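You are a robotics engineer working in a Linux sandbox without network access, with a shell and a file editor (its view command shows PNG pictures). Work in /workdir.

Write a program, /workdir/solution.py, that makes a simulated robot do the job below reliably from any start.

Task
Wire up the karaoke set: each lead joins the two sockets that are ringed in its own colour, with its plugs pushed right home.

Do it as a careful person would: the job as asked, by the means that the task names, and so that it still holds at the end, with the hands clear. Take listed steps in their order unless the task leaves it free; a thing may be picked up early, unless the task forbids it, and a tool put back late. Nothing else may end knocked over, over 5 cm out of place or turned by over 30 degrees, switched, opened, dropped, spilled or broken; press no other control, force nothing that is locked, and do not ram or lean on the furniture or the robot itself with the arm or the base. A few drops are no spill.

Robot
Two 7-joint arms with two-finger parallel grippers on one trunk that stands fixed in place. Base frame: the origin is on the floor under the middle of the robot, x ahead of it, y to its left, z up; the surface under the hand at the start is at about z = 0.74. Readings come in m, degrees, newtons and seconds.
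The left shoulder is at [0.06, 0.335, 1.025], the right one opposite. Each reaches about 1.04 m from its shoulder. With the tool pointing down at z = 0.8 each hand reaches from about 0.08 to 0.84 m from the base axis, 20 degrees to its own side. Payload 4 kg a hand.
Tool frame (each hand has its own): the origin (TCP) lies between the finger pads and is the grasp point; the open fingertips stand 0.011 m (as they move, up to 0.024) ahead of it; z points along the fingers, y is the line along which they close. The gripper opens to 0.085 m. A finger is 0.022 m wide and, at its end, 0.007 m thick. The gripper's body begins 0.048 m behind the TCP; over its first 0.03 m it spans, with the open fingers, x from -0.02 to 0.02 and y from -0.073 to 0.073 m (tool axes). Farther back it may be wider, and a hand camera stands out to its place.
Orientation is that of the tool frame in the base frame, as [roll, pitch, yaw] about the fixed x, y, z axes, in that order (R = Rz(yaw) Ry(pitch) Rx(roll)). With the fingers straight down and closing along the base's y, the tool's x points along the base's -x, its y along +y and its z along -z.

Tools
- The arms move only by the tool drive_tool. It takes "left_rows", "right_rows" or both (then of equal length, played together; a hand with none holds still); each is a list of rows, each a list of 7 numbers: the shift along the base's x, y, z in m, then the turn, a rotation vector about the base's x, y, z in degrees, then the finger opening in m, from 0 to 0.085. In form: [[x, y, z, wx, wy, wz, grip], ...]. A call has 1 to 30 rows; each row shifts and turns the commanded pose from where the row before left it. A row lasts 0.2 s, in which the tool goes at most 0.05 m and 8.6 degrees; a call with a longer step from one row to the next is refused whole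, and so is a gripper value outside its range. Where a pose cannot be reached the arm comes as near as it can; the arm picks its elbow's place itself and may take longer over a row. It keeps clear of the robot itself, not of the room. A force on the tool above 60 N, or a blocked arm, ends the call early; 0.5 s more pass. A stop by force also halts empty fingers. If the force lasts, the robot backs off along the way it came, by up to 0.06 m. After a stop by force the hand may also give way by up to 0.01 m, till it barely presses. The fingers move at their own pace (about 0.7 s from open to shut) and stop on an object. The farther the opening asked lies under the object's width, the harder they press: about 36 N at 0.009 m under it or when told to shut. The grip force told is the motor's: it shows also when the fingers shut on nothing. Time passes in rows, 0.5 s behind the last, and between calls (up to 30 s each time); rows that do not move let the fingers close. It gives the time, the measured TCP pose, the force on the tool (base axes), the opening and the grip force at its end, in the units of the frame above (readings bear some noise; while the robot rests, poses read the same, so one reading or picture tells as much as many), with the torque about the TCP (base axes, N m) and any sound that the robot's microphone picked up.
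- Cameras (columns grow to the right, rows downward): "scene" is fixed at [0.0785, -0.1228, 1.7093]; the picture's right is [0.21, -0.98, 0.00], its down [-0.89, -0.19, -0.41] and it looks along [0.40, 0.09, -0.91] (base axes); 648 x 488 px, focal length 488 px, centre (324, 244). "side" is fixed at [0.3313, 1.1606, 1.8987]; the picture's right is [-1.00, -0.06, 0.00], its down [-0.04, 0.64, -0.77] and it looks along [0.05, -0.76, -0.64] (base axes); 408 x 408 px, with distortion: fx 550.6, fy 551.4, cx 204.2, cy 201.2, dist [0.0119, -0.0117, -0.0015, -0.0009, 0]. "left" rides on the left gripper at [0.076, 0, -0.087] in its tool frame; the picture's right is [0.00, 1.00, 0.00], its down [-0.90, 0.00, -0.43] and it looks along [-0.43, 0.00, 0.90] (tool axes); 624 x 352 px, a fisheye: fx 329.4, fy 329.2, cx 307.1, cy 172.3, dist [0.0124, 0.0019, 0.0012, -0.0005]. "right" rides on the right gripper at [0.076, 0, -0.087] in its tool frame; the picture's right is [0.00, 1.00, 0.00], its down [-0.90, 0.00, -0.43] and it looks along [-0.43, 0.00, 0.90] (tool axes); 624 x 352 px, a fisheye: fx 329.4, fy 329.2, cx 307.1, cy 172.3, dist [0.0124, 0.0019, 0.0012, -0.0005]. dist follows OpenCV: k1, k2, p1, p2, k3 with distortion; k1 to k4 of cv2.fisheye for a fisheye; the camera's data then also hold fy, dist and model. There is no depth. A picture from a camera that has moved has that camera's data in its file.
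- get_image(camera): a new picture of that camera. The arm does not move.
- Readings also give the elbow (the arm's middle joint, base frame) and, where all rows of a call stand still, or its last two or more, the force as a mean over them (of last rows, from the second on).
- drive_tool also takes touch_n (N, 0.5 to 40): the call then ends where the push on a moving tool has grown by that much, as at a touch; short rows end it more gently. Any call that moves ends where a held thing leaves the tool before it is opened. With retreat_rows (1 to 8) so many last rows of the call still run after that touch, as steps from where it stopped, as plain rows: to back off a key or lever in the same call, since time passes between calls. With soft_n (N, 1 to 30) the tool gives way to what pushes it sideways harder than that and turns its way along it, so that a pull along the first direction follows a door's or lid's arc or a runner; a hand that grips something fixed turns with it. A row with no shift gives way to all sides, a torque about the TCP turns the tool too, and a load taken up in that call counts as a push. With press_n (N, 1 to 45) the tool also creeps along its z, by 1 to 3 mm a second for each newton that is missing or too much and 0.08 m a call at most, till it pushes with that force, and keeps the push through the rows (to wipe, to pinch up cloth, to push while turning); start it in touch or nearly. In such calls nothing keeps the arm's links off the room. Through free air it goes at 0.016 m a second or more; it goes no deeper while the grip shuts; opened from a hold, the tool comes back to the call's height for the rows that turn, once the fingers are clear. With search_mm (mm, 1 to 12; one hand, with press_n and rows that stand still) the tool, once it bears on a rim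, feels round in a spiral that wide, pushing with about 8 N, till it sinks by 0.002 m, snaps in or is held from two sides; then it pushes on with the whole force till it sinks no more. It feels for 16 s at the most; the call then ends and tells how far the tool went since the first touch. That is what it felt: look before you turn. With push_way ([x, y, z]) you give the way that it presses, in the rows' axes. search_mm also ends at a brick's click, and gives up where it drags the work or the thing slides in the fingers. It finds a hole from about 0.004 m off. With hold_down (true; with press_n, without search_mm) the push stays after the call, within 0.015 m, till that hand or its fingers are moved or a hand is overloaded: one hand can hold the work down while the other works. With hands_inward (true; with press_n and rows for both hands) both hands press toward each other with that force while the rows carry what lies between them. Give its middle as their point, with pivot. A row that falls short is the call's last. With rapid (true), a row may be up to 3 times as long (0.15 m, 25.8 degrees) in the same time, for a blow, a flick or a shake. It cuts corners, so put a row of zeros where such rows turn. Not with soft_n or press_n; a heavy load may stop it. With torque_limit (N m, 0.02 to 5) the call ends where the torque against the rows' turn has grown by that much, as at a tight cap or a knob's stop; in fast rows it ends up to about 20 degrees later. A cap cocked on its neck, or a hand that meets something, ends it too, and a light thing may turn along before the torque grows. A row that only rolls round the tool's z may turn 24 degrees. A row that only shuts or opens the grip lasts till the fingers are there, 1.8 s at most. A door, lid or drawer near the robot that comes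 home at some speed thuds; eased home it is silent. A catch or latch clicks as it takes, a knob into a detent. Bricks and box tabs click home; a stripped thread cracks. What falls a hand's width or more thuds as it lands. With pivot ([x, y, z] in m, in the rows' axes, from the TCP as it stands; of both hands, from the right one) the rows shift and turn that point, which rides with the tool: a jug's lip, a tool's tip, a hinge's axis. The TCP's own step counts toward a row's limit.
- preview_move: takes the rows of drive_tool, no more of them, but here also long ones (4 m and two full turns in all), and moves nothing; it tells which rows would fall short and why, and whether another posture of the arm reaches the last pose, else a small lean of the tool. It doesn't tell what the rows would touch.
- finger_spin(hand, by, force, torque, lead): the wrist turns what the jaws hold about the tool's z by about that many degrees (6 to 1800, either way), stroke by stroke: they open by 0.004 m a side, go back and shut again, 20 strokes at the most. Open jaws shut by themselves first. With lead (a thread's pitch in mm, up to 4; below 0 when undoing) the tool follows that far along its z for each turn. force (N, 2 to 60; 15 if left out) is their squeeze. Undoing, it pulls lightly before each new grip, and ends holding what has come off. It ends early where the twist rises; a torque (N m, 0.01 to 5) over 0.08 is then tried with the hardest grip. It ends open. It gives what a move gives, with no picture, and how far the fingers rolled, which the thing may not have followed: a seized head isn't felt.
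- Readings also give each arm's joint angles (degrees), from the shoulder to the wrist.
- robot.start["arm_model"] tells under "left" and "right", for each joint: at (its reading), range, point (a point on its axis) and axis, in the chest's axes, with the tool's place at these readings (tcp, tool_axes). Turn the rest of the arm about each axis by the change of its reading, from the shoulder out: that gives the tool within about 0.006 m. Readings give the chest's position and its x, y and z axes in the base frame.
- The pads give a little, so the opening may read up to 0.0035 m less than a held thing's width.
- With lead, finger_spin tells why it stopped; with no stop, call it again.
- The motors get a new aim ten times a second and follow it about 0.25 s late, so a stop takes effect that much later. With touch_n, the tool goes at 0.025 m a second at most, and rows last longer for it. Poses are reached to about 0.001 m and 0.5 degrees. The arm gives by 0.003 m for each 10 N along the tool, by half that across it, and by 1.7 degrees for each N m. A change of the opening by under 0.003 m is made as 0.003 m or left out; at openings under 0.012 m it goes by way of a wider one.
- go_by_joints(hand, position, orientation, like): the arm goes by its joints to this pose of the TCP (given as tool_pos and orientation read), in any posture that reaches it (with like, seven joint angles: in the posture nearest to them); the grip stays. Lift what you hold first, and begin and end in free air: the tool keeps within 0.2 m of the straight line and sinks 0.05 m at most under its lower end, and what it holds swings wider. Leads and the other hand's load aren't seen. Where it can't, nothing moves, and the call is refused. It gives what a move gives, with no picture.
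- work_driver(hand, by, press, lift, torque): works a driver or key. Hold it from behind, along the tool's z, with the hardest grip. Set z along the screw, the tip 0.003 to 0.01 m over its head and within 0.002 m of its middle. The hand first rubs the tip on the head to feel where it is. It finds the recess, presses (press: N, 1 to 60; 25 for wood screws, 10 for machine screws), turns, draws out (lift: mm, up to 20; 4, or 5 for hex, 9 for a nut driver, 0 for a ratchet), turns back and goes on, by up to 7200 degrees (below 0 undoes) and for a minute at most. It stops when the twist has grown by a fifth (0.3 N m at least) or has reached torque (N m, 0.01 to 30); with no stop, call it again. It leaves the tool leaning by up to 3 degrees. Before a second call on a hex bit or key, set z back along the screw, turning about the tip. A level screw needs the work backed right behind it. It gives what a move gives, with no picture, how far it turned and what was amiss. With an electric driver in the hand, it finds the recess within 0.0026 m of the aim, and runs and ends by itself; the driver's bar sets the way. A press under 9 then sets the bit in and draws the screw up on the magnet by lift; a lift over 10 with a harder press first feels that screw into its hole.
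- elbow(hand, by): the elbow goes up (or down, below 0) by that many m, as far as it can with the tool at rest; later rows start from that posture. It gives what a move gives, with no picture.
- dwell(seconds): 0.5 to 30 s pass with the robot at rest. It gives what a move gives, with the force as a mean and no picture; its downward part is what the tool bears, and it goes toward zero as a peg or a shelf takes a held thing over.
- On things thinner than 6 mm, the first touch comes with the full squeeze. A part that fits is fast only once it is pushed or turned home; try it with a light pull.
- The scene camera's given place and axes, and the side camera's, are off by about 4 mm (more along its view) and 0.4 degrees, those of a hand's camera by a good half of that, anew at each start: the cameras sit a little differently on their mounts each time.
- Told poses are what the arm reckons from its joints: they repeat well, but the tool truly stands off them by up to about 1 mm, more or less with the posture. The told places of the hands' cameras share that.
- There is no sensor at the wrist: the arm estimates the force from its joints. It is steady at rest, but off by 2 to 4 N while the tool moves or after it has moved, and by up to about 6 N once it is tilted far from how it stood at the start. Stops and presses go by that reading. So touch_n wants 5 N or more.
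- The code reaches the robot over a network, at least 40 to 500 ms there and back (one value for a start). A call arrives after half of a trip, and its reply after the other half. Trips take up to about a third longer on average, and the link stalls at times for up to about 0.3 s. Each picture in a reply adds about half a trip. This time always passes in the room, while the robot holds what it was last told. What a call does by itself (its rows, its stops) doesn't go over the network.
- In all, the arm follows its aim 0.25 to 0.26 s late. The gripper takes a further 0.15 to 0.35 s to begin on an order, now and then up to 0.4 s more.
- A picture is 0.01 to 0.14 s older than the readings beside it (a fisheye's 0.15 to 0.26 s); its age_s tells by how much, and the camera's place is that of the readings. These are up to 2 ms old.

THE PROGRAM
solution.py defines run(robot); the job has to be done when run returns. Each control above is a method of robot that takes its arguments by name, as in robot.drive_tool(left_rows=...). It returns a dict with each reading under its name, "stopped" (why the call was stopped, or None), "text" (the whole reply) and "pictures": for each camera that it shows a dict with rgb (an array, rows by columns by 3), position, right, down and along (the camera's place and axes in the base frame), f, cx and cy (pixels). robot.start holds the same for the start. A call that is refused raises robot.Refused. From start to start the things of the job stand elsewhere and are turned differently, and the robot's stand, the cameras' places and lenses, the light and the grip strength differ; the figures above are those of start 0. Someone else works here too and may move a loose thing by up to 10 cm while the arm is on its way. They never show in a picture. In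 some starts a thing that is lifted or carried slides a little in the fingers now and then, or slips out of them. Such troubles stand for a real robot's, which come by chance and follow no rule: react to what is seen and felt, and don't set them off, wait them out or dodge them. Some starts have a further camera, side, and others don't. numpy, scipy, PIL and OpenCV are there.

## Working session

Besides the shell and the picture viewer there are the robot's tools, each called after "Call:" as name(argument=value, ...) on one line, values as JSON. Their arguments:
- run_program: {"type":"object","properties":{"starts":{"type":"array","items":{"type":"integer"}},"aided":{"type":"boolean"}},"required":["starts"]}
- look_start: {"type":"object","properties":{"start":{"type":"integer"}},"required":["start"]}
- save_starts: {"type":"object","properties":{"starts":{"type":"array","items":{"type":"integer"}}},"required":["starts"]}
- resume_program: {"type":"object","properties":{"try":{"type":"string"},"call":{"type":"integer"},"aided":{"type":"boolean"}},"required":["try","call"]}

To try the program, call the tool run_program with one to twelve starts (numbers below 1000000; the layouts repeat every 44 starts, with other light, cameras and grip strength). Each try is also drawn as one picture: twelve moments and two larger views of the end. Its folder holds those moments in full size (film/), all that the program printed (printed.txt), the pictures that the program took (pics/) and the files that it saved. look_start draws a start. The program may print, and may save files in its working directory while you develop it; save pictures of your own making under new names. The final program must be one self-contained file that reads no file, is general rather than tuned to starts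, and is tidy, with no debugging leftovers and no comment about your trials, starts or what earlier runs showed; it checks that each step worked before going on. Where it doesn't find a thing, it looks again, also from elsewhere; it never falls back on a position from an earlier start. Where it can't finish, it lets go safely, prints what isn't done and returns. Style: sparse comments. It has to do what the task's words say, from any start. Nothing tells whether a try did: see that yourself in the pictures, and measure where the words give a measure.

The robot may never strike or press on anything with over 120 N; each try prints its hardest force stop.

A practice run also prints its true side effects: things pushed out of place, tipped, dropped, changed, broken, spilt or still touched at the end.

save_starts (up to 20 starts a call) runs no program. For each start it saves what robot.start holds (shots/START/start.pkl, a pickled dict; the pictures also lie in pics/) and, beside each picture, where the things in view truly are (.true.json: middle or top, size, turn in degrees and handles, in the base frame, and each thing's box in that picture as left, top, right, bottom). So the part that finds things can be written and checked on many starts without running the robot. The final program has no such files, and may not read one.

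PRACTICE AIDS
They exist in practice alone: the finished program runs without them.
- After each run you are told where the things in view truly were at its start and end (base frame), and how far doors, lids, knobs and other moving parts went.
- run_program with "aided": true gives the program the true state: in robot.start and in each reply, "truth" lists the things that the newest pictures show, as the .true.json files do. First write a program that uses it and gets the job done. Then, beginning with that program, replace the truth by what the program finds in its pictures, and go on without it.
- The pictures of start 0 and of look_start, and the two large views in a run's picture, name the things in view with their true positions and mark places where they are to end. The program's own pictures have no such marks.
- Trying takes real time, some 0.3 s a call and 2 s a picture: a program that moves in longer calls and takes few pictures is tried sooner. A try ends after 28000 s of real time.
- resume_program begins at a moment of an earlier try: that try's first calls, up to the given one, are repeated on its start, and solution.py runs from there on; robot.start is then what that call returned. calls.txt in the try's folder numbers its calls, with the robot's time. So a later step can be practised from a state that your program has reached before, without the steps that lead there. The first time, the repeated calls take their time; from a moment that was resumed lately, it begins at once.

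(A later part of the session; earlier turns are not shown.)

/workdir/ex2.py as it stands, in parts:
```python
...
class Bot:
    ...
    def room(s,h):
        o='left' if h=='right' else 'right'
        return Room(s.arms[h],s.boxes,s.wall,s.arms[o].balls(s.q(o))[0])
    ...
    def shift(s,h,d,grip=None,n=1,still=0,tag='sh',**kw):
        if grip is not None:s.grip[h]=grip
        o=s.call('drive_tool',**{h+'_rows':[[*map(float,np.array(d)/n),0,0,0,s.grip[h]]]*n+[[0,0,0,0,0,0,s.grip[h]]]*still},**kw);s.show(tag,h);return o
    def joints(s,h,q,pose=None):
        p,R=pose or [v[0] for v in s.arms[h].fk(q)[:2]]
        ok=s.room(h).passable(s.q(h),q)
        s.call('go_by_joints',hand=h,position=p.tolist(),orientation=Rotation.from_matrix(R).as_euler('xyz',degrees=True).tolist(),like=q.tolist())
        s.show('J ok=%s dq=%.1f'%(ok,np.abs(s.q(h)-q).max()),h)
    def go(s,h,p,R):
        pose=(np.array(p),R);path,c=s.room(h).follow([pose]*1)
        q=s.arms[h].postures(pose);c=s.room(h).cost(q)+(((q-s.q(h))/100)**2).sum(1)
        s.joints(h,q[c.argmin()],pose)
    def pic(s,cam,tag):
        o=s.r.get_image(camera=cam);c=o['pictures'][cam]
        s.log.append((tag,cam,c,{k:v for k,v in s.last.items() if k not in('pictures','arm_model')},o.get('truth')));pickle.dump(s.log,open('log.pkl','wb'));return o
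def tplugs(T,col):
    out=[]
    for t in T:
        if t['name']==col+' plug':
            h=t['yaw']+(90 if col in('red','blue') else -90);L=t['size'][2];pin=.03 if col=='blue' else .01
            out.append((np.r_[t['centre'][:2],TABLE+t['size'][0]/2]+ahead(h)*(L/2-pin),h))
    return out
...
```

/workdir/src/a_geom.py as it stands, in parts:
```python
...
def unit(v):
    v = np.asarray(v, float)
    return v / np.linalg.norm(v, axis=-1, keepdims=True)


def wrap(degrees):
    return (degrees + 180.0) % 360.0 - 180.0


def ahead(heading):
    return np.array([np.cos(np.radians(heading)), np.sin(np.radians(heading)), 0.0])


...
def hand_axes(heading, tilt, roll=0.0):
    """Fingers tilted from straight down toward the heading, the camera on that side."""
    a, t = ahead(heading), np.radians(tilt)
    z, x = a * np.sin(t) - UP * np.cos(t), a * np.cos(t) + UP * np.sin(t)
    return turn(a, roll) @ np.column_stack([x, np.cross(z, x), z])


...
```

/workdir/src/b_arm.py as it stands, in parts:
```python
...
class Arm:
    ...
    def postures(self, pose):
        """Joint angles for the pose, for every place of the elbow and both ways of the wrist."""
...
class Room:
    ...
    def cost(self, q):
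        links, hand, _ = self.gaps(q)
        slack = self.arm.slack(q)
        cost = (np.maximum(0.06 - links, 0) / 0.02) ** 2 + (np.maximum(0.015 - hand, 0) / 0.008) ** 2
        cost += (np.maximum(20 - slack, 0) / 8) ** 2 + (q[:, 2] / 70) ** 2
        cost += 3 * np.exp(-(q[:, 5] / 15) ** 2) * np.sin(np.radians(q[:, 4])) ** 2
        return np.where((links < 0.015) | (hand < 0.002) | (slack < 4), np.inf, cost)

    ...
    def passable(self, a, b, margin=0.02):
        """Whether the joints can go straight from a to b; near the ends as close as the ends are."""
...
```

View /workdir/v/a.png

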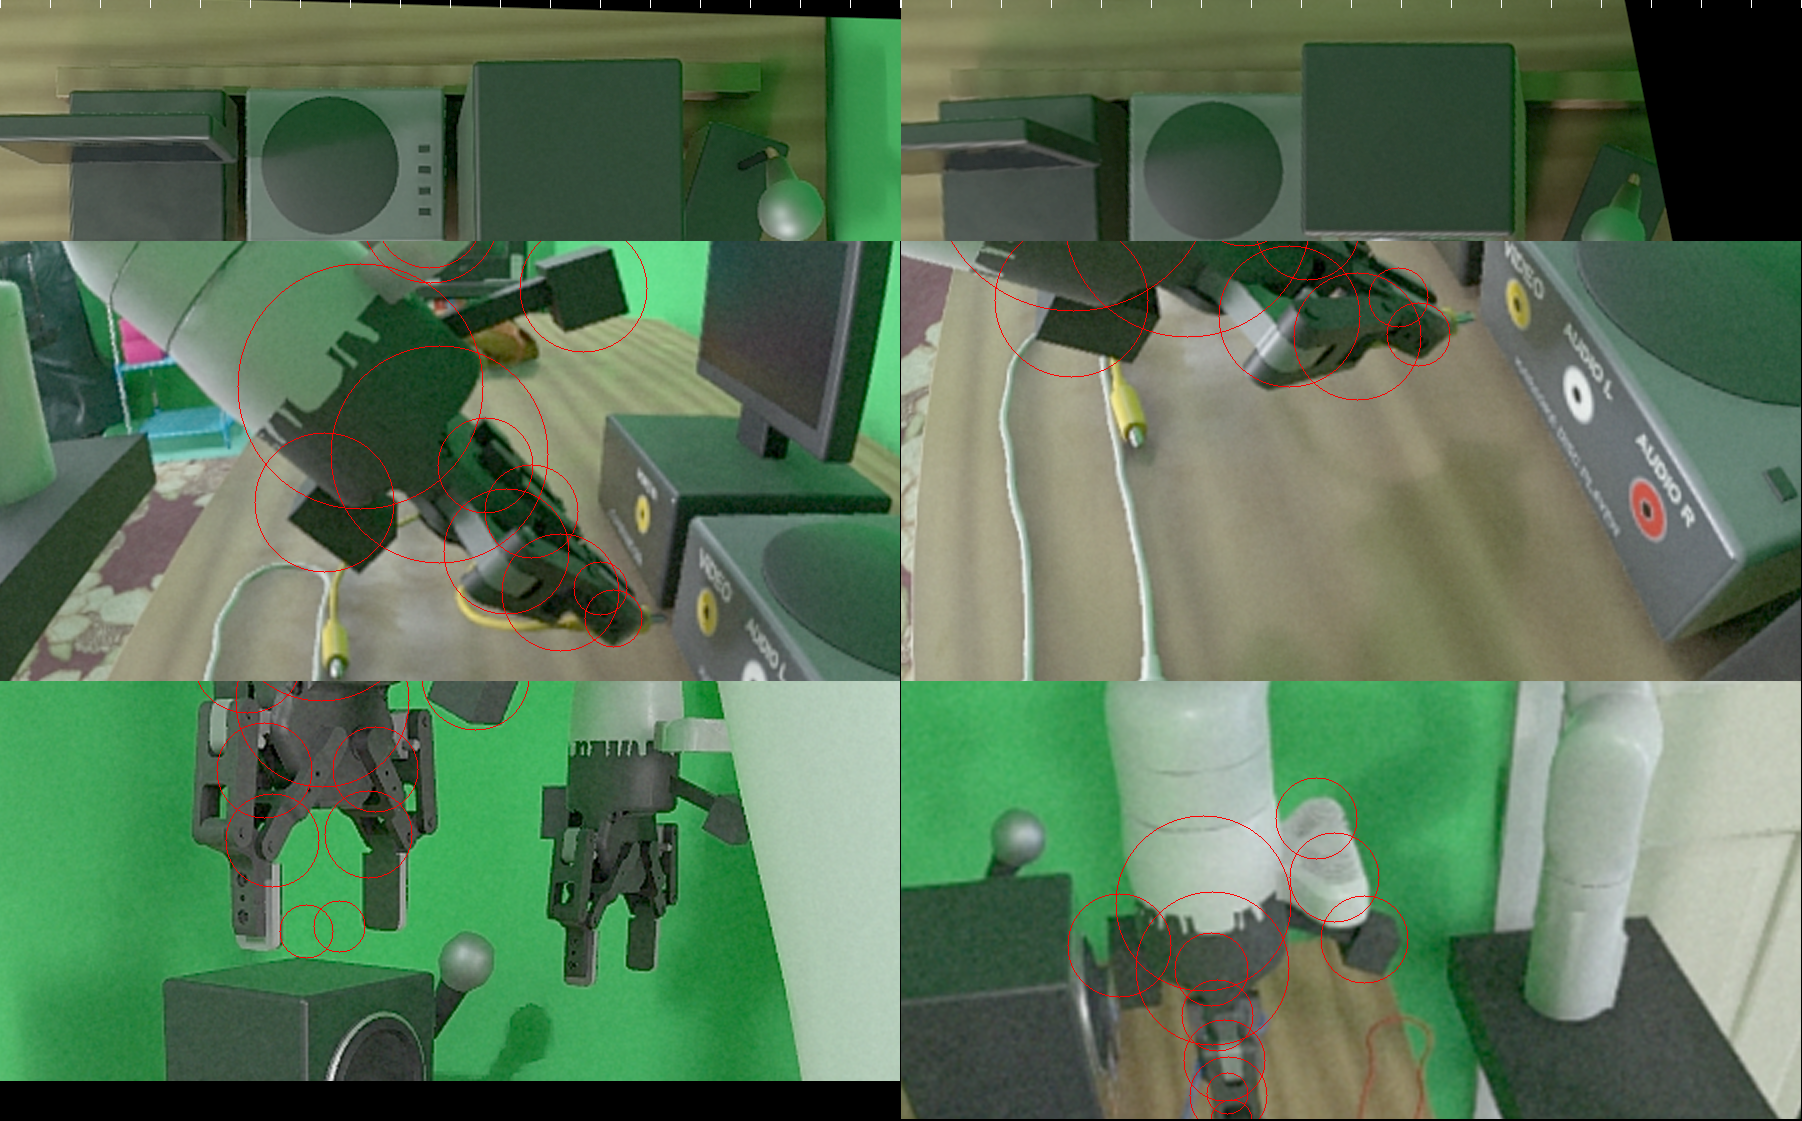

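```bash
cd /workdir; cat > e3.py <<'E'
def run(robot):
    b=Bot(robot);b.show=lambda *a:None
    D={t['name']:t for t in b.T};sp=D['powered speaker']['centre']
    fx=np.ceil((sp[0]-0.005-0.035)/0.05)*0.05+0.035-0.075;py=round((sp[1]+0.195)/0.05)*0.05
    def look(h,target,hd,elev,dist,tag):
        R=hand_axes(hd,115.5-elev);d=R@unit([-0.43,0,0.9]);p=np.array(target)-d*dist-R@np.array([0.076,0,-0.087])
        q=b.arms[h].postures((p,R))
        if not len(q):print(tag,'unreachable');return
        c=b.room(h).cost(q)+(((q-b.q(h))/100)**2).sum(1)
        for k in np.argsort(c)[:12]:
            if np.isfinite(c[k]) and b.room(h).passable(b.q(h),q[k]):
                b.joints(h,q[k],(p,R));b.pic(h,tag);return
        print(tag,'no way',c.min())
    b.go('right',[0.40,-0.25,1.05],hand_axes(30,0))
    b.go('left',[0.42,0.25,1.02],hand_axes(-30,10))
    b.shift('left',[0,0,0],grip=0.085)
    for h,sg in(('left',1),('right',-1)):
        y=py-0.06+sg*0.12
        look(h,(fx-0.12,y,0.75),-20*sg,82,0.36,h+'_top')
        look(h,(fx,py-0.07+sg*0.05,0.782),-35*sg,55,0.27,h+'_obl')
        look(h,(fx,y+sg*0.06,0.782),0,62,0.25,h+'_front')
        for col in (('yellow','white') if sg>0 else ('blue','red')):
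            P=sorted(tplugs(b.T,col),key=lambda v:-v[0][0]);f,hd=P[0]
            if abs(wrap(hd+90*sg))>90:hd=wrap(hd+180)
            b.shift(h,[0,0,0],grip=0.04 if col in('yellow','blue') else 0.085)
            look(h,f+ahead(hd)*0.01,hd,72,0.19,h+'_'+col)
        b.shift(h,[0,0,0.1],n=3,grip=0.085)
        b.go(h,[0.40,0.3 if sg>0 else -0.27,1.02],hand_axes(-30*sg,10))
    print('done')
E
cat src/a_geom.py src/b_arm.py ex2.py e3.py > solution.py
```

```text
(no output)
```

Call:
run_program(starts=[2,8,10,12,13,20,25,26], aided=true)

```text
start 2: the program ran to its end; ended at 62 s after 19 calls; force stops 0; side effects: none; picture: runs/010_start2/film.png
truly, at the start (base frame, m): yellow lead middle [0.449, 0.187, 0.743]; yellow plug middle [0.424, 0.052, 0.746], turned -6.0 degrees; yellow plug middle [0.475, 0.046, 0.746], turned 2.0 degrees; white lead middle [0.318, 0.187, 0.744]; white plug middle [0.286, 0.054, 0.747], turned 164.0 degrees; white plug middle [0.345, 0.056, 0.746], turned -164.0 degrees; red lead middle [0.28, -0.224, 0.743]; red plug middle [0.293, -0.084, 0.746], turned -17.0 degrees; red plug middle [0.346, -0.1, 0.746], turned -17.0 degrees; blue lead middle [0.451, -0.278, 0.743]; blue plug middle [0.457, -0.128, 0.747], turned -13.0 degrees; blue plug middle [0.511, -0.14, 0.747], turned -13.0 degrees; small screen middle [0.595, 0.218, 0.853], turned -55.0 degrees; powered speaker middle [0.635, -0.195, 0.865], turned -90.0 degrees; disc player middle [0.635, 0.0, 0.777], turned -90.0 degrees; desk microphone middle [0.633, -0.345, 0.876], turned -93.0 degrees
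truly, at the end (base frame, m): yellow lead middle [0.449, 0.187, 0.743]; yellow plug middle [0.424, 0.052, 0.746], turned -6.0 degrees; yellow plug middle [0.475, 0.046, 0.746], turned 2.0 degrees; white lead middle [0.318, 0.187, 0.744]; white plug middle [0.286, 0.054, 0.747], turned 164.0 degrees; white plug middle [0.345, 0.056, 0.746], turned -164.0 degrees; red lead middle [0.28, -0.224, 0.743]; red plug middle [0.293, -0.084, 0.746], turned -17.0 degrees; red plug middle [0.346, -0.1, 0.746], turned -17.0 degrees; blue lead middle [0.451, -0.278, 0.743]; blue plug middle [0.457, -0.128, 0.747], turned -13.0 degrees; blue plug middle [0.511, -0.14, 0.747], turned -13.0 degrees; powered speaker middle [0.635, -0.195, 0.865], turned -90.0 degrees; small screen middle [0.595, 0.218, 0.853], turned -55.0 degrees; desk microphone middle [0.633, -0.345, 0.876], turned -93.0 degrees; disc player middle [0.635, 0.0, 0.777], turned -90.0 degrees
left_obl unreachable
left_white unreachable
right_obl unreachable
right_front unreachable
right_blue no way 8.361075429571905
right_red unreachable
done

start 8: the program ran to its end; ended at 88 s after 27 calls; force stops 0; side effects: none; picture: runs/010_start8/film.png
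truly, at the start (base frame, m): yellow lead middle [0.581, 0.143, 0.743]; yellow plug middle [0.589, 0.002, 0.746], turned 15.0 degrees; yellow plug middle [0.643, 0.016, 0.746], turned 15.0 degrees; white lead middle [0.466, 0.116, 0.743]; white plug middle [0.483, -0.024, 0.746], turned 18.0 degrees; white plug middle [0.535, -0.006, 0.746], turned 18.0 degrees; red lead middle [0.447, -0.349, 0.743]; red plug middle [0.441, -0.208, 0.746], turned -9.0 degrees; red plug middle [0.495, -0.217, 0.746], turned -9.0 degrees; blue lead middle [0.635, -0.398, 0.743]; blue plug middle [0.61, -0.261, 0.747], turned 16.0 degrees; blue plug middle [0.663, -0.246, 0.747], turned 16.0 degrees; powered speaker middle [0.785, -0.245, 0.865], turned -90.0 degrees; desk microphone middle [0.737, -0.406, 0.876], turned -110.0 degrees
truly, at the end (base frame, m): yellow lead middle [0.581, 0.143, 0.743]; yellow plug middle [0.589, 0.002, 0.746], turned 15.0 degrees; yellow plug middle [0.643, 0.016, 0.746], turned 15.0 degrees; white lead middle [0.466, 0.116, 0.743]; white plug middle [0.483, -0.024, 0.746], turned 18.0 degrees; white plug middle [0.535, -0.006, 0.746], turned 18.0 degrees; red lead middle [0.447, -0.349, 0.743]; red plug middle [0.441, -0.208, 0.746], turned -9.0 degrees; red plug middle [0.495, -0.217, 0.746], turned -9.0 degrees; blue lead middle [0.635, -0.398, 0.743]; blue plug middle [0.61, -0.261, 0.747], turned 16.0 degrees; blue plug middle [0.663, -0.246, 0.747], turned 16.0 degrees; powered speaker middle [0.785, -0.245, 0.865], turned -90.0 degrees; desk microphone middle [0.737, -0.406, 0.876], turned -110.0 degrees
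left_yellow no way 1.7056717489382383
right_blue no way inf
done

start 10: the program ran to its end; ended at 70 s after 25 calls; force stops 0; side effects: none; picture: runs/010_start10/film.png
truly, at the start (base frame, m): yellow lead middle [0.631, 0.108, 0.743]; yellow plug middle [0.571, -0.016, 0.746], turned -17.0 degrees; yellow plug middle [0.624, -0.032, 0.746], turned -17.0 degrees; white lead middle [0.602, 0.207, 0.743]; white plug middle [0.539, 0.082, 0.746], turned -15.0 degrees; white plug middle [0.592, 0.067, 0.746], turned -15.0 degrees; red lead middle [0.555, -0.331, 0.743]; red plug middle [0.454, -0.233, 0.746], turned 35.0 degrees; red plug middle [0.5, -0.202, 0.746], turned 35.0 degrees; blue lead middle [0.623, -0.427, 0.744]; blue plug middle [0.607, -0.277, 0.748], turned -3.0 degrees; blue plug middle [0.662, -0.281, 0.747], turned -5.0 degrees; powered speaker middle [0.785, -0.245, 0.865], turned -90.0 degrees; desk microphone middle [0.765, -0.406, 0.876], turned -101.0 degrees; small screen middle [0.766, 0.147, 0.853], turned -90.0 degrees
truly, at the end (base frame, m): yellow lead middle [0.631, 0.108, 0.743]; yellow plug middle [0.571, -0.016, 0.746], turned -17.0 degrees; yellow plug middle [0.624, -0.032, 0.746], turned -17.0 degrees; white lead middle [0.602, 0.207, 0.743]; white plug middle [0.539, 0.082, 0.746], turned -15.0 degrees; white plug middle [0.592, 0.067, 0.746], turned -15.0 degrees; red lead middle [0.555, -0.331, 0.743]; red plug middle [0.454, -0.233, 0.746], turned 35.0 degrees; red plug middle [0.5, -0.202, 0.746], turned 35.0 degrees; blue lead middle [0.623, -0.427, 0.744]; blue plug middle [0.607, -0.277, 0.748], turned -3.0 degrees; blue plug middle [0.662, -0.281, 0.747], turned -5.0 degrees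; powered speaker middle [0.785, -0.245, 0.865], turned -90.0 degrees; desk microphone middle [0.765, -0.406, 0.876], turned -101.0 degrees
left_white no way 0.06111391825842142
right_blue no way inf
right_red no way 4.012601185815007
done

start 12: the program ran to its end; ended at 71 s after 27 calls; force stops 0; side effects: none; picture: runs/010_start12/film.png
truly, at the start (base frame, m): yellow lead middle [0.472, 0.185, 0.743]; yellow plug middle [0.521, 0.054, 0.747], turned 32.0 degrees; yellow plug middle [0.568, 0.081, 0.747], turned 29.0 degrees; white lead middle [0.517, 0.124, 0.743]; white plug middle [0.497, -0.014, 0.746], turned 3.0 degrees; white plug middle [0.552, -0.013, 0.746], turned 2.0 degrees; red lead middle [0.569, -0.354, 0.743]; red plug middle [0.482, -0.243, 0.746], turned 27.0 degrees; red plug middle [0.531, -0.219, 0.746], turned 27.0 degrees; blue lead middle [0.606, -0.276, 0.744]; blue plug middle [0.571, -0.14, 0.747], turned 17.0 degrees; blue plug middle [0.624, -0.125, 0.747], turned 17.0 degrees; powered speaker middle [0.735, -0.195, 0.865], turned -90.0 degrees; desk microphone middle [0.711, -0.354, 0.876], turned -103.0 degrees; small screen middle [0.735, 0.19, 0.853], turned -90.0 degrees
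truly, at the end (base frame, m): yellow lead middle [0.472, 0.185, 0.743]; yellow plug middle [0.521, 0.054, 0.747], turned 32.0 degrees; yellow plug middle [0.568, 0.081, 0.747], turned 29.0 degrees; white lead middle [0.517, 0.124, 0.743]; white plug middle [0.497, -0.014, 0.746], turned 3.0 degrees; white plug middle [0.552, -0.013, 0.746], turned 2.0 degrees; red lead middle [0.569, -0.354, 0.743]; red plug middle [0.482, -0.243, 0.746], turned 27.0 degrees; red plug middle [0.531, -0.219, 0.746], turned 27.0 degrees; blue lead middle [0.606, -0.276, 0.744]; blue plug middle [0.571, -0.14, 0.747], turned 17.0 degrees; blue plug middle [0.624, -0.125, 0.747], turned 17.0 degrees; powered speaker middle [0.735, -0.195, 0.865], turned -90.0 degrees; desk microphone middle [0.711, -0.354, 0.876], turned -103.0 degrees; small screen middle [0.735, 0.19, 0.853], turned -90.0 degrees
right_blue no way inf
right_red no way inf
done

start 13: the program ran to its end; ended at 73 s after 25 calls; force stops 0; side effects: none; picture: runs/010_start13/film.png
truly, at the start (base frame, m): yellow lead middle [0.485, 0.202, 0.743]; yellow plug middle [0.449, 0.066, 0.746], turned -4.0 degrees; yellow plug middle [0.504, 0.062, 0.746], turned -4.0 degrees; white lead middle [0.337, 0.133, 0.743]; white plug middle [0.336, -0.008, 0.746], turned 11.0 degrees; white plug middle [0.39, 0.002, 0.746], turned 11.0 degrees; red lead middle [0.383, -0.239, 0.743]; red plug middle [0.331, -0.109, 0.746], turned 10.0 degrees; red plug middle [0.385, -0.099, 0.746], turned 10.0 degrees; blue lead middle [0.489, -0.215, 0.743]; blue plug middle [0.433, -0.075, 0.747], turned 11.0 degrees; blue plug middle [0.487, -0.064, 0.747], turned 11.0 degrees; powered speaker middle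 [0.678, -0.247, 0.865], turned -90.0 degrees; desk microphone middle [0.675, -0.423, 0.876], turned -112.0 degrees; small screen middle [0.677, 0.147, 0.853], turned -90.0 degrees; disc player middle [0.685, -0.05, 0.777], turned -90.0 degrees
truly, at the end (base frame, m): yellow lead middle [0.485, 0.202, 0.743]; yellow plug middle [0.449, 0.066, 0.746], turned -4.0 degrees; yellow plug middle [0.504, 0.062, 0.746], turned -4.0 degrees; white lead middle [0.337, 0.133, 0.743]; white plug middle [0.336, -0.008, 0.746], turned 11.0 degrees; white plug middle [0.39, 0.002, 0.746], turned 11.0 degrees; red lead middle [0.383, -0.239, 0.743]; red plug middle [0.331, -0.109, 0.746], turned 10.0 degrees; red plug middle [0.385, -0.099, 0.746], turned 10.0 degrees; blue lead middle [0.489, -0.215, 0.743]; blue plug middle [0.433, -0.075, 0.747], turned 11.0 degrees; blue plug middle [0.487, -0.064, 0.747], turned 11.0 degrees; powered speaker middle [0.678, -0.247, 0.865], turned -90.0 degrees; small screen middle [0.677, 0.147, 0.853], turned -90.0 degrees; desk microphone middle [0.675, -0.423, 0.876], turned -112.0 degrees; disc player middle [0.685, -0.05, 0.777], turned -90.0 degrees
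left_yellow no way 2.693683341811561
right_obl no way inf
right_front unreachable
done

start 20: the program ran to its end; ended at 72 s after 27 calls; force stops 0; side effects: none; picture: runs/010_start20/film.png
truly, at the start (base frame, m): yellow lead middle [0.491, 0.234, 0.745]; yellow plug middle [0.528, 0.101, 0.746], turned 22.0 degrees; yellow plug middle [0.57, 0.117, 0.746], turned 26.0 degrees; white lead middle [0.444, 0.228, 0.743]; white plug middle [0.387, 0.1, 0.746], turned -11.0 degrees; white plug middle [0.44, 0.089, 0.746], turned -10.0 degrees; red lead middle [0.552, -0.148, 0.743]; red plug middle [0.502, -0.017, 0.746], turned 10.0 degrees; red plug middle [0.556, -0.007, 0.746], turned 10.0 degrees; blue lead middle [0.504, -0.261, 0.743]; blue plug middle [0.549, -0.117, 0.747], turned -27.0 degrees; blue plug middle [0.599, -0.143, 0.747], turned -28.0 degrees; small screen middle [0.735, 0.19, 0.853], turned -90.0 degrees; powered speaker middle [0.735, -0.195, 0.865], turned -90.0 degrees; desk microphone middle [0.726, -0.351, 0.876], turned -97.0 degrees; disc player middle [0.735, 0.0, 0.777], turned -90.0 degrees
truly, at the end (base frame, m): yellow lead middle [0.491, 0.234, 0.745]; yellow plug middle [0.528, 0.101, 0.746], turned 22.0 degrees; yellow plug middle [0.57, 0.117, 0.746], turned 26.0 degrees; white lead middle [0.444, 0.228, 0.743]; white plug middle [0.387, 0.1, 0.746], turned -11.0 degrees; white plug middle [0.44, 0.089, 0.746], turned -10.0 degrees; red lead middle [0.552, -0.148, 0.743]; red plug middle [0.502, -0.017, 0.746], turned 10.0 degrees; red plug middle [0.556, -0.007, 0.746], turned 10.0 degrees; blue lead middle [0.504, -0.261, 0.743]; blue plug middle [0.549, -0.117, 0.747], turned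 -27.0 degrees; blue plug middle [0.599, -0.143, 0.747], turned -28.0 degrees; powered speaker middle [0.735, -0.195, 0.865], turned -90.0 degrees; desk microphone middle [0.726, -0.351, 0.876], turned -97.0 degrees; small screen middle [0.735, 0.19, 0.853], turned -90.0 degrees
right_blue no way 1.767316268832863
right_red no way 7.022232740171292
done

start 25: the program ran to its end; ended at 68 s after 25 calls; force stops 0; side effects: none; picture: runs/010_start25/film.png
truly, at the start (base frame, m): yellow lead middle [0.555, 0.162, 0.743]; yellow plug middle [0.553, 0.025, 0.746], turned 4.0 degrees; yellow plug middle [0.608, 0.029, 0.746], turned 4.0 degrees; white lead middle [0.441, 0.135, 0.743]; white plug middle [0.438, -0.006, 0.746], turned 10.0 degrees; white plug middle [0.492, 0.004, 0.746], turned 10.0 degrees; red lead middle [0.44, -0.264, 0.743]; red plug middle [0.41, -0.127, 0.746], turned 1.0 degrees; red plug middle [0.465, -0.126, 0.746], turned 1.0 degrees; blue lead middle [0.596, -0.29, 0.743]; blue plug middle [0.546, -0.162, 0.747], turned 29.0 degrees; blue plug middle [0.594, -0.136, 0.747], turned 29.0 degrees; powered speaker middle [0.729, -0.195, 0.865], turned -90.0 degrees; desk microphone middle [0.701, -0.361, 0.876], turned -104.0 degrees; small screen middle [0.687, 0.22, 0.853], turned -63.0 degrees; disc player middle [0.735, 0.0, 0.777], turned -90.0 degrees
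truly, at the end (base frame, m): yellow lead middle [0.555, 0.162, 0.743]; yellow plug middle [0.553, 0.025, 0.746], turned 4.0 degrees; yellow plug middle [0.608, 0.029, 0.746], turned 4.0 degrees; white lead middle [0.441, 0.135, 0.743]; white plug middle [0.438, -0.006, 0.746], turned 10.0 degrees; white plug middle [0.492, 0.004, 0.746], turned 10.0 degrees; red lead middle [0.44, -0.264, 0.743]; red plug middle [0.41, -0.127, 0.746], turned 1.0 degrees; red plug middle [0.465, -0.126, 0.746], turned 1.0 degrees; blue lead middle [0.596, -0.29, 0.743]; blue plug middle [0.546, -0.162, 0.747], turned 29.0 degrees; blue plug middle [0.594, -0.136, 0.747], turned 29.0 degrees; small screen middle [0.687, 0.22, 0.853], turned -63.0 degrees; powered speaker middle [0.729, -0.195, 0.865], turned -90.0 degrees; desk microphone middle [0.701, -0.361, 0.876], turned -104.0 degrees
left_yellow no way 6.411256411763037
right_blue no way inf
right_red no way 2.2524940616675013
done

start 26: the program ran to its end; ended at 88 s after 29 calls; force stops 0; side effects: none; picture: runs/010_start26/film.png
truly, at the start (base frame, m): yellow lead middle [0.514, 0.264, 0.743]; yellow plug middle [0.544, 0.127, 0.746], turned 24.0 degrees; yellow plug middle [0.594, 0.149, 0.746], turned 24.0 degrees; white lead middle [0.498, 0.118, 0.743]; white plug middle [0.541, -0.011, 0.746], turned 22.0 degrees; white plug middle [0.592, 0.01, 0.746], turned 22.0 degrees; red lead middle [0.441, -0.17, 0.743]; red plug middle [0.425, -0.03, 0.746], turned -5.0 degrees; red plug middle [0.48, -0.035, 0.746], turned -5.0 degrees; blue lead middle [0.539, -0.276, 0.743]; blue plug middle [0.529, -0.125, 0.747], turned -7.0 degrees; blue plug middle [0.583, -0.132, 0.747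], turned -7.0 degrees; small screen middle [0.733, 0.193, 0.853], turned -90.0 degrees; disc player middle [0.735, 0.0, 0.777], turned -90.0 degrees; powered speaker middle [0.725, -0.193, 0.865], turned -90.0 degrees
truly, at the end (base frame, m): yellow lead middle [0.514, 0.264, 0.743]; yellow plug middle [0.544, 0.127, 0.746], turned 24.0 degrees; yellow plug middle [0.594, 0.149, 0.746], turned 24.0 degrees; white lead middle [0.498, 0.118, 0.743]; white plug middle [0.541, -0.011, 0.746], turned 22.0 degrees; white plug middle [0.592, 0.01, 0.746], turned 22.0 degrees; red lead middle [0.441, -0.17, 0.743]; red plug middle [0.425, -0.03, 0.746], turned -5.0 degrees; red plug middle [0.48, -0.035, 0.746], turned -5.0 degrees; blue lead middle [0.539, -0.276, 0.743]; blue plug middle [0.529, -0.125, 0.747], turned -7.0 degrees; blue plug middle [0.583, -0.132, 0.747], turned -7.0 degrees; powered speaker middle [0.725, -0.193, 0.865], turned -90.0 degrees; desk microphone middle [0.735, -0.338, 0.876], turned -90.0 degrees; small screen middle [0.733, 0.193, 0.853], turned -90.0 degrees
right_blue no way 3.5007267926084467
done
```

```bash
cd /workdir; ls runs; cat runs/010_*/printed.txt | tr '\n' ';'
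```

```text
003_start0
004_start0
005_start0
006_start0
007_start0
008_start0
009_start2
009_start7
010_start10
010_start12
010_start13
010_start2
010_start20
010_start25
010_start26
010_start8
left_white no way 0.06111391825842142;right_blue no way inf;right_red no way 4.012601185815007;done;right_blue no way inf;right_red no way inf;done;left_yellow no way 2.693683341811561;right_obl no way inf;right_front unreachable;done;left_obl unreachable;left_white unreachable;right_obl unreachable;right_front unreachable;right_blue no way 8.361075429571905;right_red unreachable;done;right_blue no way 1.767316268832863;right_red no way 7.022232740171292;done;left_yellow no way 6.411256411763037;right_blue no way inf;right_red no way 2.2524940616675013;done;right_blue no way 3.5007267926084467;done;left_yellow no way 1.7056717489382383;right_blue no way inf;done;
```

```bash
cd /workdir; ls; ls runs; cat src/a_geom.py src/b_arm.py
```

```text
core.py
e1.py
e2.py
e3.py
ex2.py
exlib.py
lib.py
mont.py
pics
runs
sh.py
shots
solution.py
src
start0
v
003_start0
004_start0
005_start0
006_start0
007_start0
008_start0
009_start2
009_start7
010_start10
010_start12
010_start13
010_start2
010_start20
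010_start25
010_start26
010_start8
"""Wires up the karaoke set: each lead is plugged into the two sockets of its colour."""
import itertools

import cv2
import numpy as np
from scipy import ndimage
from scipy.optimize import least_squares
from scipy.spatial.transform import Rotation

UP = np.array([0.0, 0.0, 1.0])
HANDS = ("left", "right")
TABLE = 0.74
SOCKET_Z = TABLE + 0.04


# ---------------------------------------------------------------- geometry

def unit(v):
    v = np.asarray(v, float)
    return v / np.linalg.norm(v, axis=-1, keepdims=True)


def wrap(degrees):
    return (degrees + 180.0) % 360.0 - 180.0


def ahead(heading):
    return np.array([np.cos(np.radians(heading)), np.sin(np.radians(heading)), 0.0])


def beside(heading):
    return ahead(heading + 90.0)


def heading_of(v):
    return float(np.degrees(np.arctan2(v[1], v[0])))


def turn(axis, degrees):
    return Rotation.from_rotvec(np.asarray(axis) * np.radians(degrees)).as_matrix()


def turn_between(a, b):
    return Rotation.from_matrix(b @ np.swapaxes(a, -1, -2)).as_rotvec(degrees=True)


def hand_axes(heading, tilt, roll=0.0):
    """Fingers tilted from straight down toward the heading, the camera on that side."""
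    a, t = ahead(heading), np.radians(tilt)
    z, x = a * np.sin(t) - UP * np.cos(t), a * np.cos(t) + UP * np.sin(t)
    return turn(a, roll) @ np.column_stack([x, np.cross(z, x), z])


def between(a, b, step=0.04, degrees=12.0):
    """Poses from after a up to b."""
    w = turn_between(a[1], b[1])
    n = int(max(1, np.ceil(np.linalg.norm(b[0] - a[0]) / step), np.ceil(np.linalg.norm(w) / degrees)))
    return [(a[0] + (b[0] - a[0]) * k / n, turn(w, k / n) @ a[1]) for k in range(1, n + 1)]


# ---------------------------------------------------------------- arms

# Balls that cover the hand, in the tool frame: x, y, z, radius.
HAND_BALLS = np.array([
    [0, 0.012, 0.012, 0.013], [0, -0.012, 0.012, 0.013],
    [0, 0.035, -0.030, 0.022], [0, -0.035, -0.030, 0.022],
    [0, 0.040, -0.060, 0.022], [0, -0.040, -0.060, 0.022],
    [0, 0, -0.090, 0.042], [0, 0, -0.130, 0.046],
    [0.082, 0, -0.098, 0.024], [-0.045, 0, -0.110, 0.028],
    [0.062, 0.028, -0.155, 0.022], [0.062, -0.028, -0.155, 0.022]])
# Balls along the links: first joint, second joint, share of the way, radius.
LINK_BALLS = [(1, 3, 0.25, 0.06), (1, 3, 0.5, 0.055), (1, 3, 0.75, 0.06), (1, 3, 1.0, 0.068),
              (3, 5, 0.3, 0.055), (3, 5, 0.65, 0.05), (3, 5, 1.0, 0.06),
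              (5, 6, 0.4, 0.048), (5, 6, 0.8, 0.048)]
RADII = np.r_[[b[3] for b in LINK_BALLS], HAND_BALLS[:, 3]]
SWIVELS = np.radians(np.arange(-90, 91, 6.0))


def about(axis, angles):
    k = np.array([[0, -axis[2], axis[1]], [axis[2], 0, -axis[0]], [-axis[1], axis[0], 0]])
    return np.eye(3) + np.sin(angles)[:, None, None] * k + (1 - np.cos(angles))[:, None, None] * (k @ k)


class Arm:
    """Kinematics of one arm; joint angles come in rows, in degrees."""

    def __init__(self, model, origin, axes):
        self.limits = np.array(model["range"], float)
        self.points = np.array(model["point"]) @ axes + origin
        self.axes = unit(np.array(model["axis"]) @ axes)
        self.tcp = np.array(model["tcp"]) @ axes + origin
        self.tool = Rotation.from_matrix((np.array(model["tool_axes"]) @ axes).T).as_matrix()
        self.tcp, self.tool, self.points, self.axes = (v[0] for v in self.fk(-np.array(model["at"])))
        self.signs = np.sign(self.axes[:, 1] + self.axes[:, 2])

    def fk(self, q):
        q = np.radians(np.atleast_2d(q))
        r, t = np.tile(np.eye(3), (len(q), 1, 1)), np.zeros((len(q), 3))
        points, axes = [], []
        for i in range(7):
            points.append(r @ self.points[i] + t)
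            axes.append(r @ self.axes[i])
            r = r @ about(self.axes[i], q[:, i])
            t = points[-1] - r @ self.points[i]
        return r @ self.tcp + t, r @ self.tool, np.stack(points, 1), np.stack(axes, 1)

    def track(self, q, pose, rounds=3):
        """The least joint motion to the pose, as the controller makes it, and what is left over."""
        for k in range(rounds + 1):
            p, r, points, axes = self.fk(q)
            e = np.c_[pose[0] - p, 0.3 * np.radians(turn_between(r, pose[1]))]
            if k == rounds:
                return q, np.linalg.norm(e, axis=1)
            jt = np.concatenate([np.cross(axes, p[:, None] - points), 0.3 * axes], 2)
            dq = jt @ np.linalg.solve(np.swapaxes(jt, 1, 2) @ jt + 2e-5 * np.eye(6), e[..., None])
            q = q + np.clip(np.degrees(dq[..., 0]), -15, 15)

    def postures(self, pose):
        """Joint angles for the pose, for every place of the elbow and both ways of the wrist."""
        shoulder = self.points[1]
        upper, fore, hand = self.points[3, 2] - shoulder[2], self.points[5, 2] - self.points[3, 2], self.tcp[2] - self.points[5, 2]
        reach = pose[0] - hand * pose[1][:, 2] - shoulder
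        d = np.linalg.norm(reach)
        if not upper - fore + 0.05 < d < upper + fore - 0.005:
            return np.zeros((0, 7))
        u = reach / d
        v = unit(UP - u[2] * u)
        c = (upper ** 2 + d ** 2 - fore ** 2) / (2 * upper * d)
        e1 = u * c + np.sqrt(1 - c * c) * (np.outer(np.cos(SWIVELS), v) + np.outer(np.sin(SWIVELS), np.cross(u, v)))
        r, angles = np.tile(np.eye(3), (len(e1), 1, 1)), []
        for link in (e1, (reach - upper * e1) / fore, np.tile(pose[1][:, 2], (len(e1), 1))):
            f = np.einsum("nji,nj->ni", r, link)
            angles += [np.arctan2(f[:, 1], f[:, 0]), np.arccos(np.clip(f[:, 2], -1, 1))]
            r = r @ about(UP, angles[-2]) @ about((0, 1, 0), angles[-1])
        m = np.swapaxes(r, 1, 2) @ pose[1] @ self.tool.T
        q = np.degrees(np.column_stack(angles + [np.arctan2(m[:, 1, 0], m[:, 0, 0])])) * self.signs
        q = np.r_[q, q * [1, 1, 1, 1, 1, -1, 1] + [0, 0, 0, 0, 180, 0, 180]]
        q, miss = self.track(wrap(q), pose, 2)
        return q[(miss < 0.002) & (self.slack(q) > 1.0)]

    def slack(self, q):
        q = np.atleast_2d(q)
        room = np.minimum(q - self.limits[:, 0], self.limits[:, 1] - q)
        return (room * [1, 1, 1, 2.5, 1, 1, 1]).min(1)

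    def balls(self, q):
        p, r, points, _ = self.fk(q)
        links = np.stack([points[:, a] * (1 - s) + points[:, b] * s for a, b, s, _ in LINK_BALLS], 1)
        return np.concatenate([links, p[:, None] + HAND_BALLS[:, :3] @ np.swapaxes(r, 1, 2)], 1)


class Room:
    """What an arm has to keep clear of."""

    def __init__(self, arm, boxes, wall, other):
        self.arm, self.boxes, self.wall, self.other = arm, boxes, wall, other

    def gaps(self, q):
        """Least gap of the links and least gap of the hand, the fingertips aside, and theirs."""
        c = self.arm.balls(q)
        d = np.minimum(c[..., 1] - self.wall, c[..., 2] - TABLE)
        d = np.minimum(d, np.hypot(c[..., 0], c[..., 1]) - 0.08)
        for centre, heading, half in self.boxes:
            local = np.abs((c - centre) @ turn(UP, heading)) - half
            d = np.minimum(d, np.linalg.norm(np.maximum(local, 0), axis=-1) + np.minimum(local.max(-1), 0))
        apart = np.linalg.norm(c[:, :, None] - self.other, axis=-1) - RADII - 0.02
        d = np.minimum(d, apart.min(-1))
        own = np.linalg.norm(c[:, 6:, None] - (self.arm.points[1] - np.outer([0, 0.1, 0.2], UP)), axis=-1) - 0.065
        d[:, 6:] = np.minimum(d[:, 6:], own.min(-1))
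        d = d - RADII
        n = len(LINK_BALLS)
        return d[:, :n].min(1), d[:, n + 2:].min(1), d[:, n:n + 2].min(1)

    def cost(self, q):
        links, hand, _ = self.gaps(q)
        slack = self.arm.slack(q)
        cost = (np.maximum(0.06 - links, 0) / 0.02) ** 2 + (np.maximum(0.015 - hand, 0) / 0.008) ** 2
        cost += (np.maximum(20 - slack, 0) / 8) ** 2 + (q[:, 2] / 70) ** 2
        cost += 3 * np.exp(-(q[:, 5] / 15) ** 2) * np.sin(np.radians(q[:, 4])) ** 2
        return np.where((links < 0.015) | (hand < 0.002) | (slack < 4), np.inf, cost)

    def follow(self, poses, start=None):
        """The easiest run of postures through the poses, and its cost."""
        last = None if start is None else np.atleast_2d(start)
        total, steps = np.zeros(1), []
        for pose in poses:
            q = self.arm.postures(pose)
            cost = self.cost(q) if len(q) else np.zeros(0)
            q, cost = q[np.isfinite(cost)], cost[np.isfinite(cost)]
            if not len(q):
                return None, np.inf
            if last is None:
                back, total = np.zeros(len(q), int), cost
            else:
                sums = total + (((q[:, None] - last) / 20) ** 2).sum(-1)
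                back, total = sums.argmin(1), sums.min(1) + cost
            steps.append((q, back))
            last = q
        k, path = int(total.argmin()), []
        for q, back in reversed(steps):
            path.append(q[k])
            k = back[k]
        return np.array(path[::-1]), float(total.min())

    def passable(self, a, b, margin=0.02):
        """Whether the joints can go straight from a to b; near the ends as close as the ends are."""
        s = np.linspace(0, 1, int(np.abs(b - a).max() / 3) + 3)
        q = a + s[:, None] * (b - a)
        p = self.arm.fk(q)[0]
        line = p[0] + s[:, None] * (p[-1] - p[0])
        if np.linalg.norm(p - line, axis=1).max() > 0.17 or p[:, 2].min() < min(p[0, 2], p[-1, 2]) - 0.03:
            return False
        for gap in self.gaps(q):
            need = np.minimum(margin, np.minimum(gap[0] + 0.15 * s, gap[-1] + 0.15 * (1 - s)) - 0.003)
            if (gap < need).any():
                return False
        return True
```

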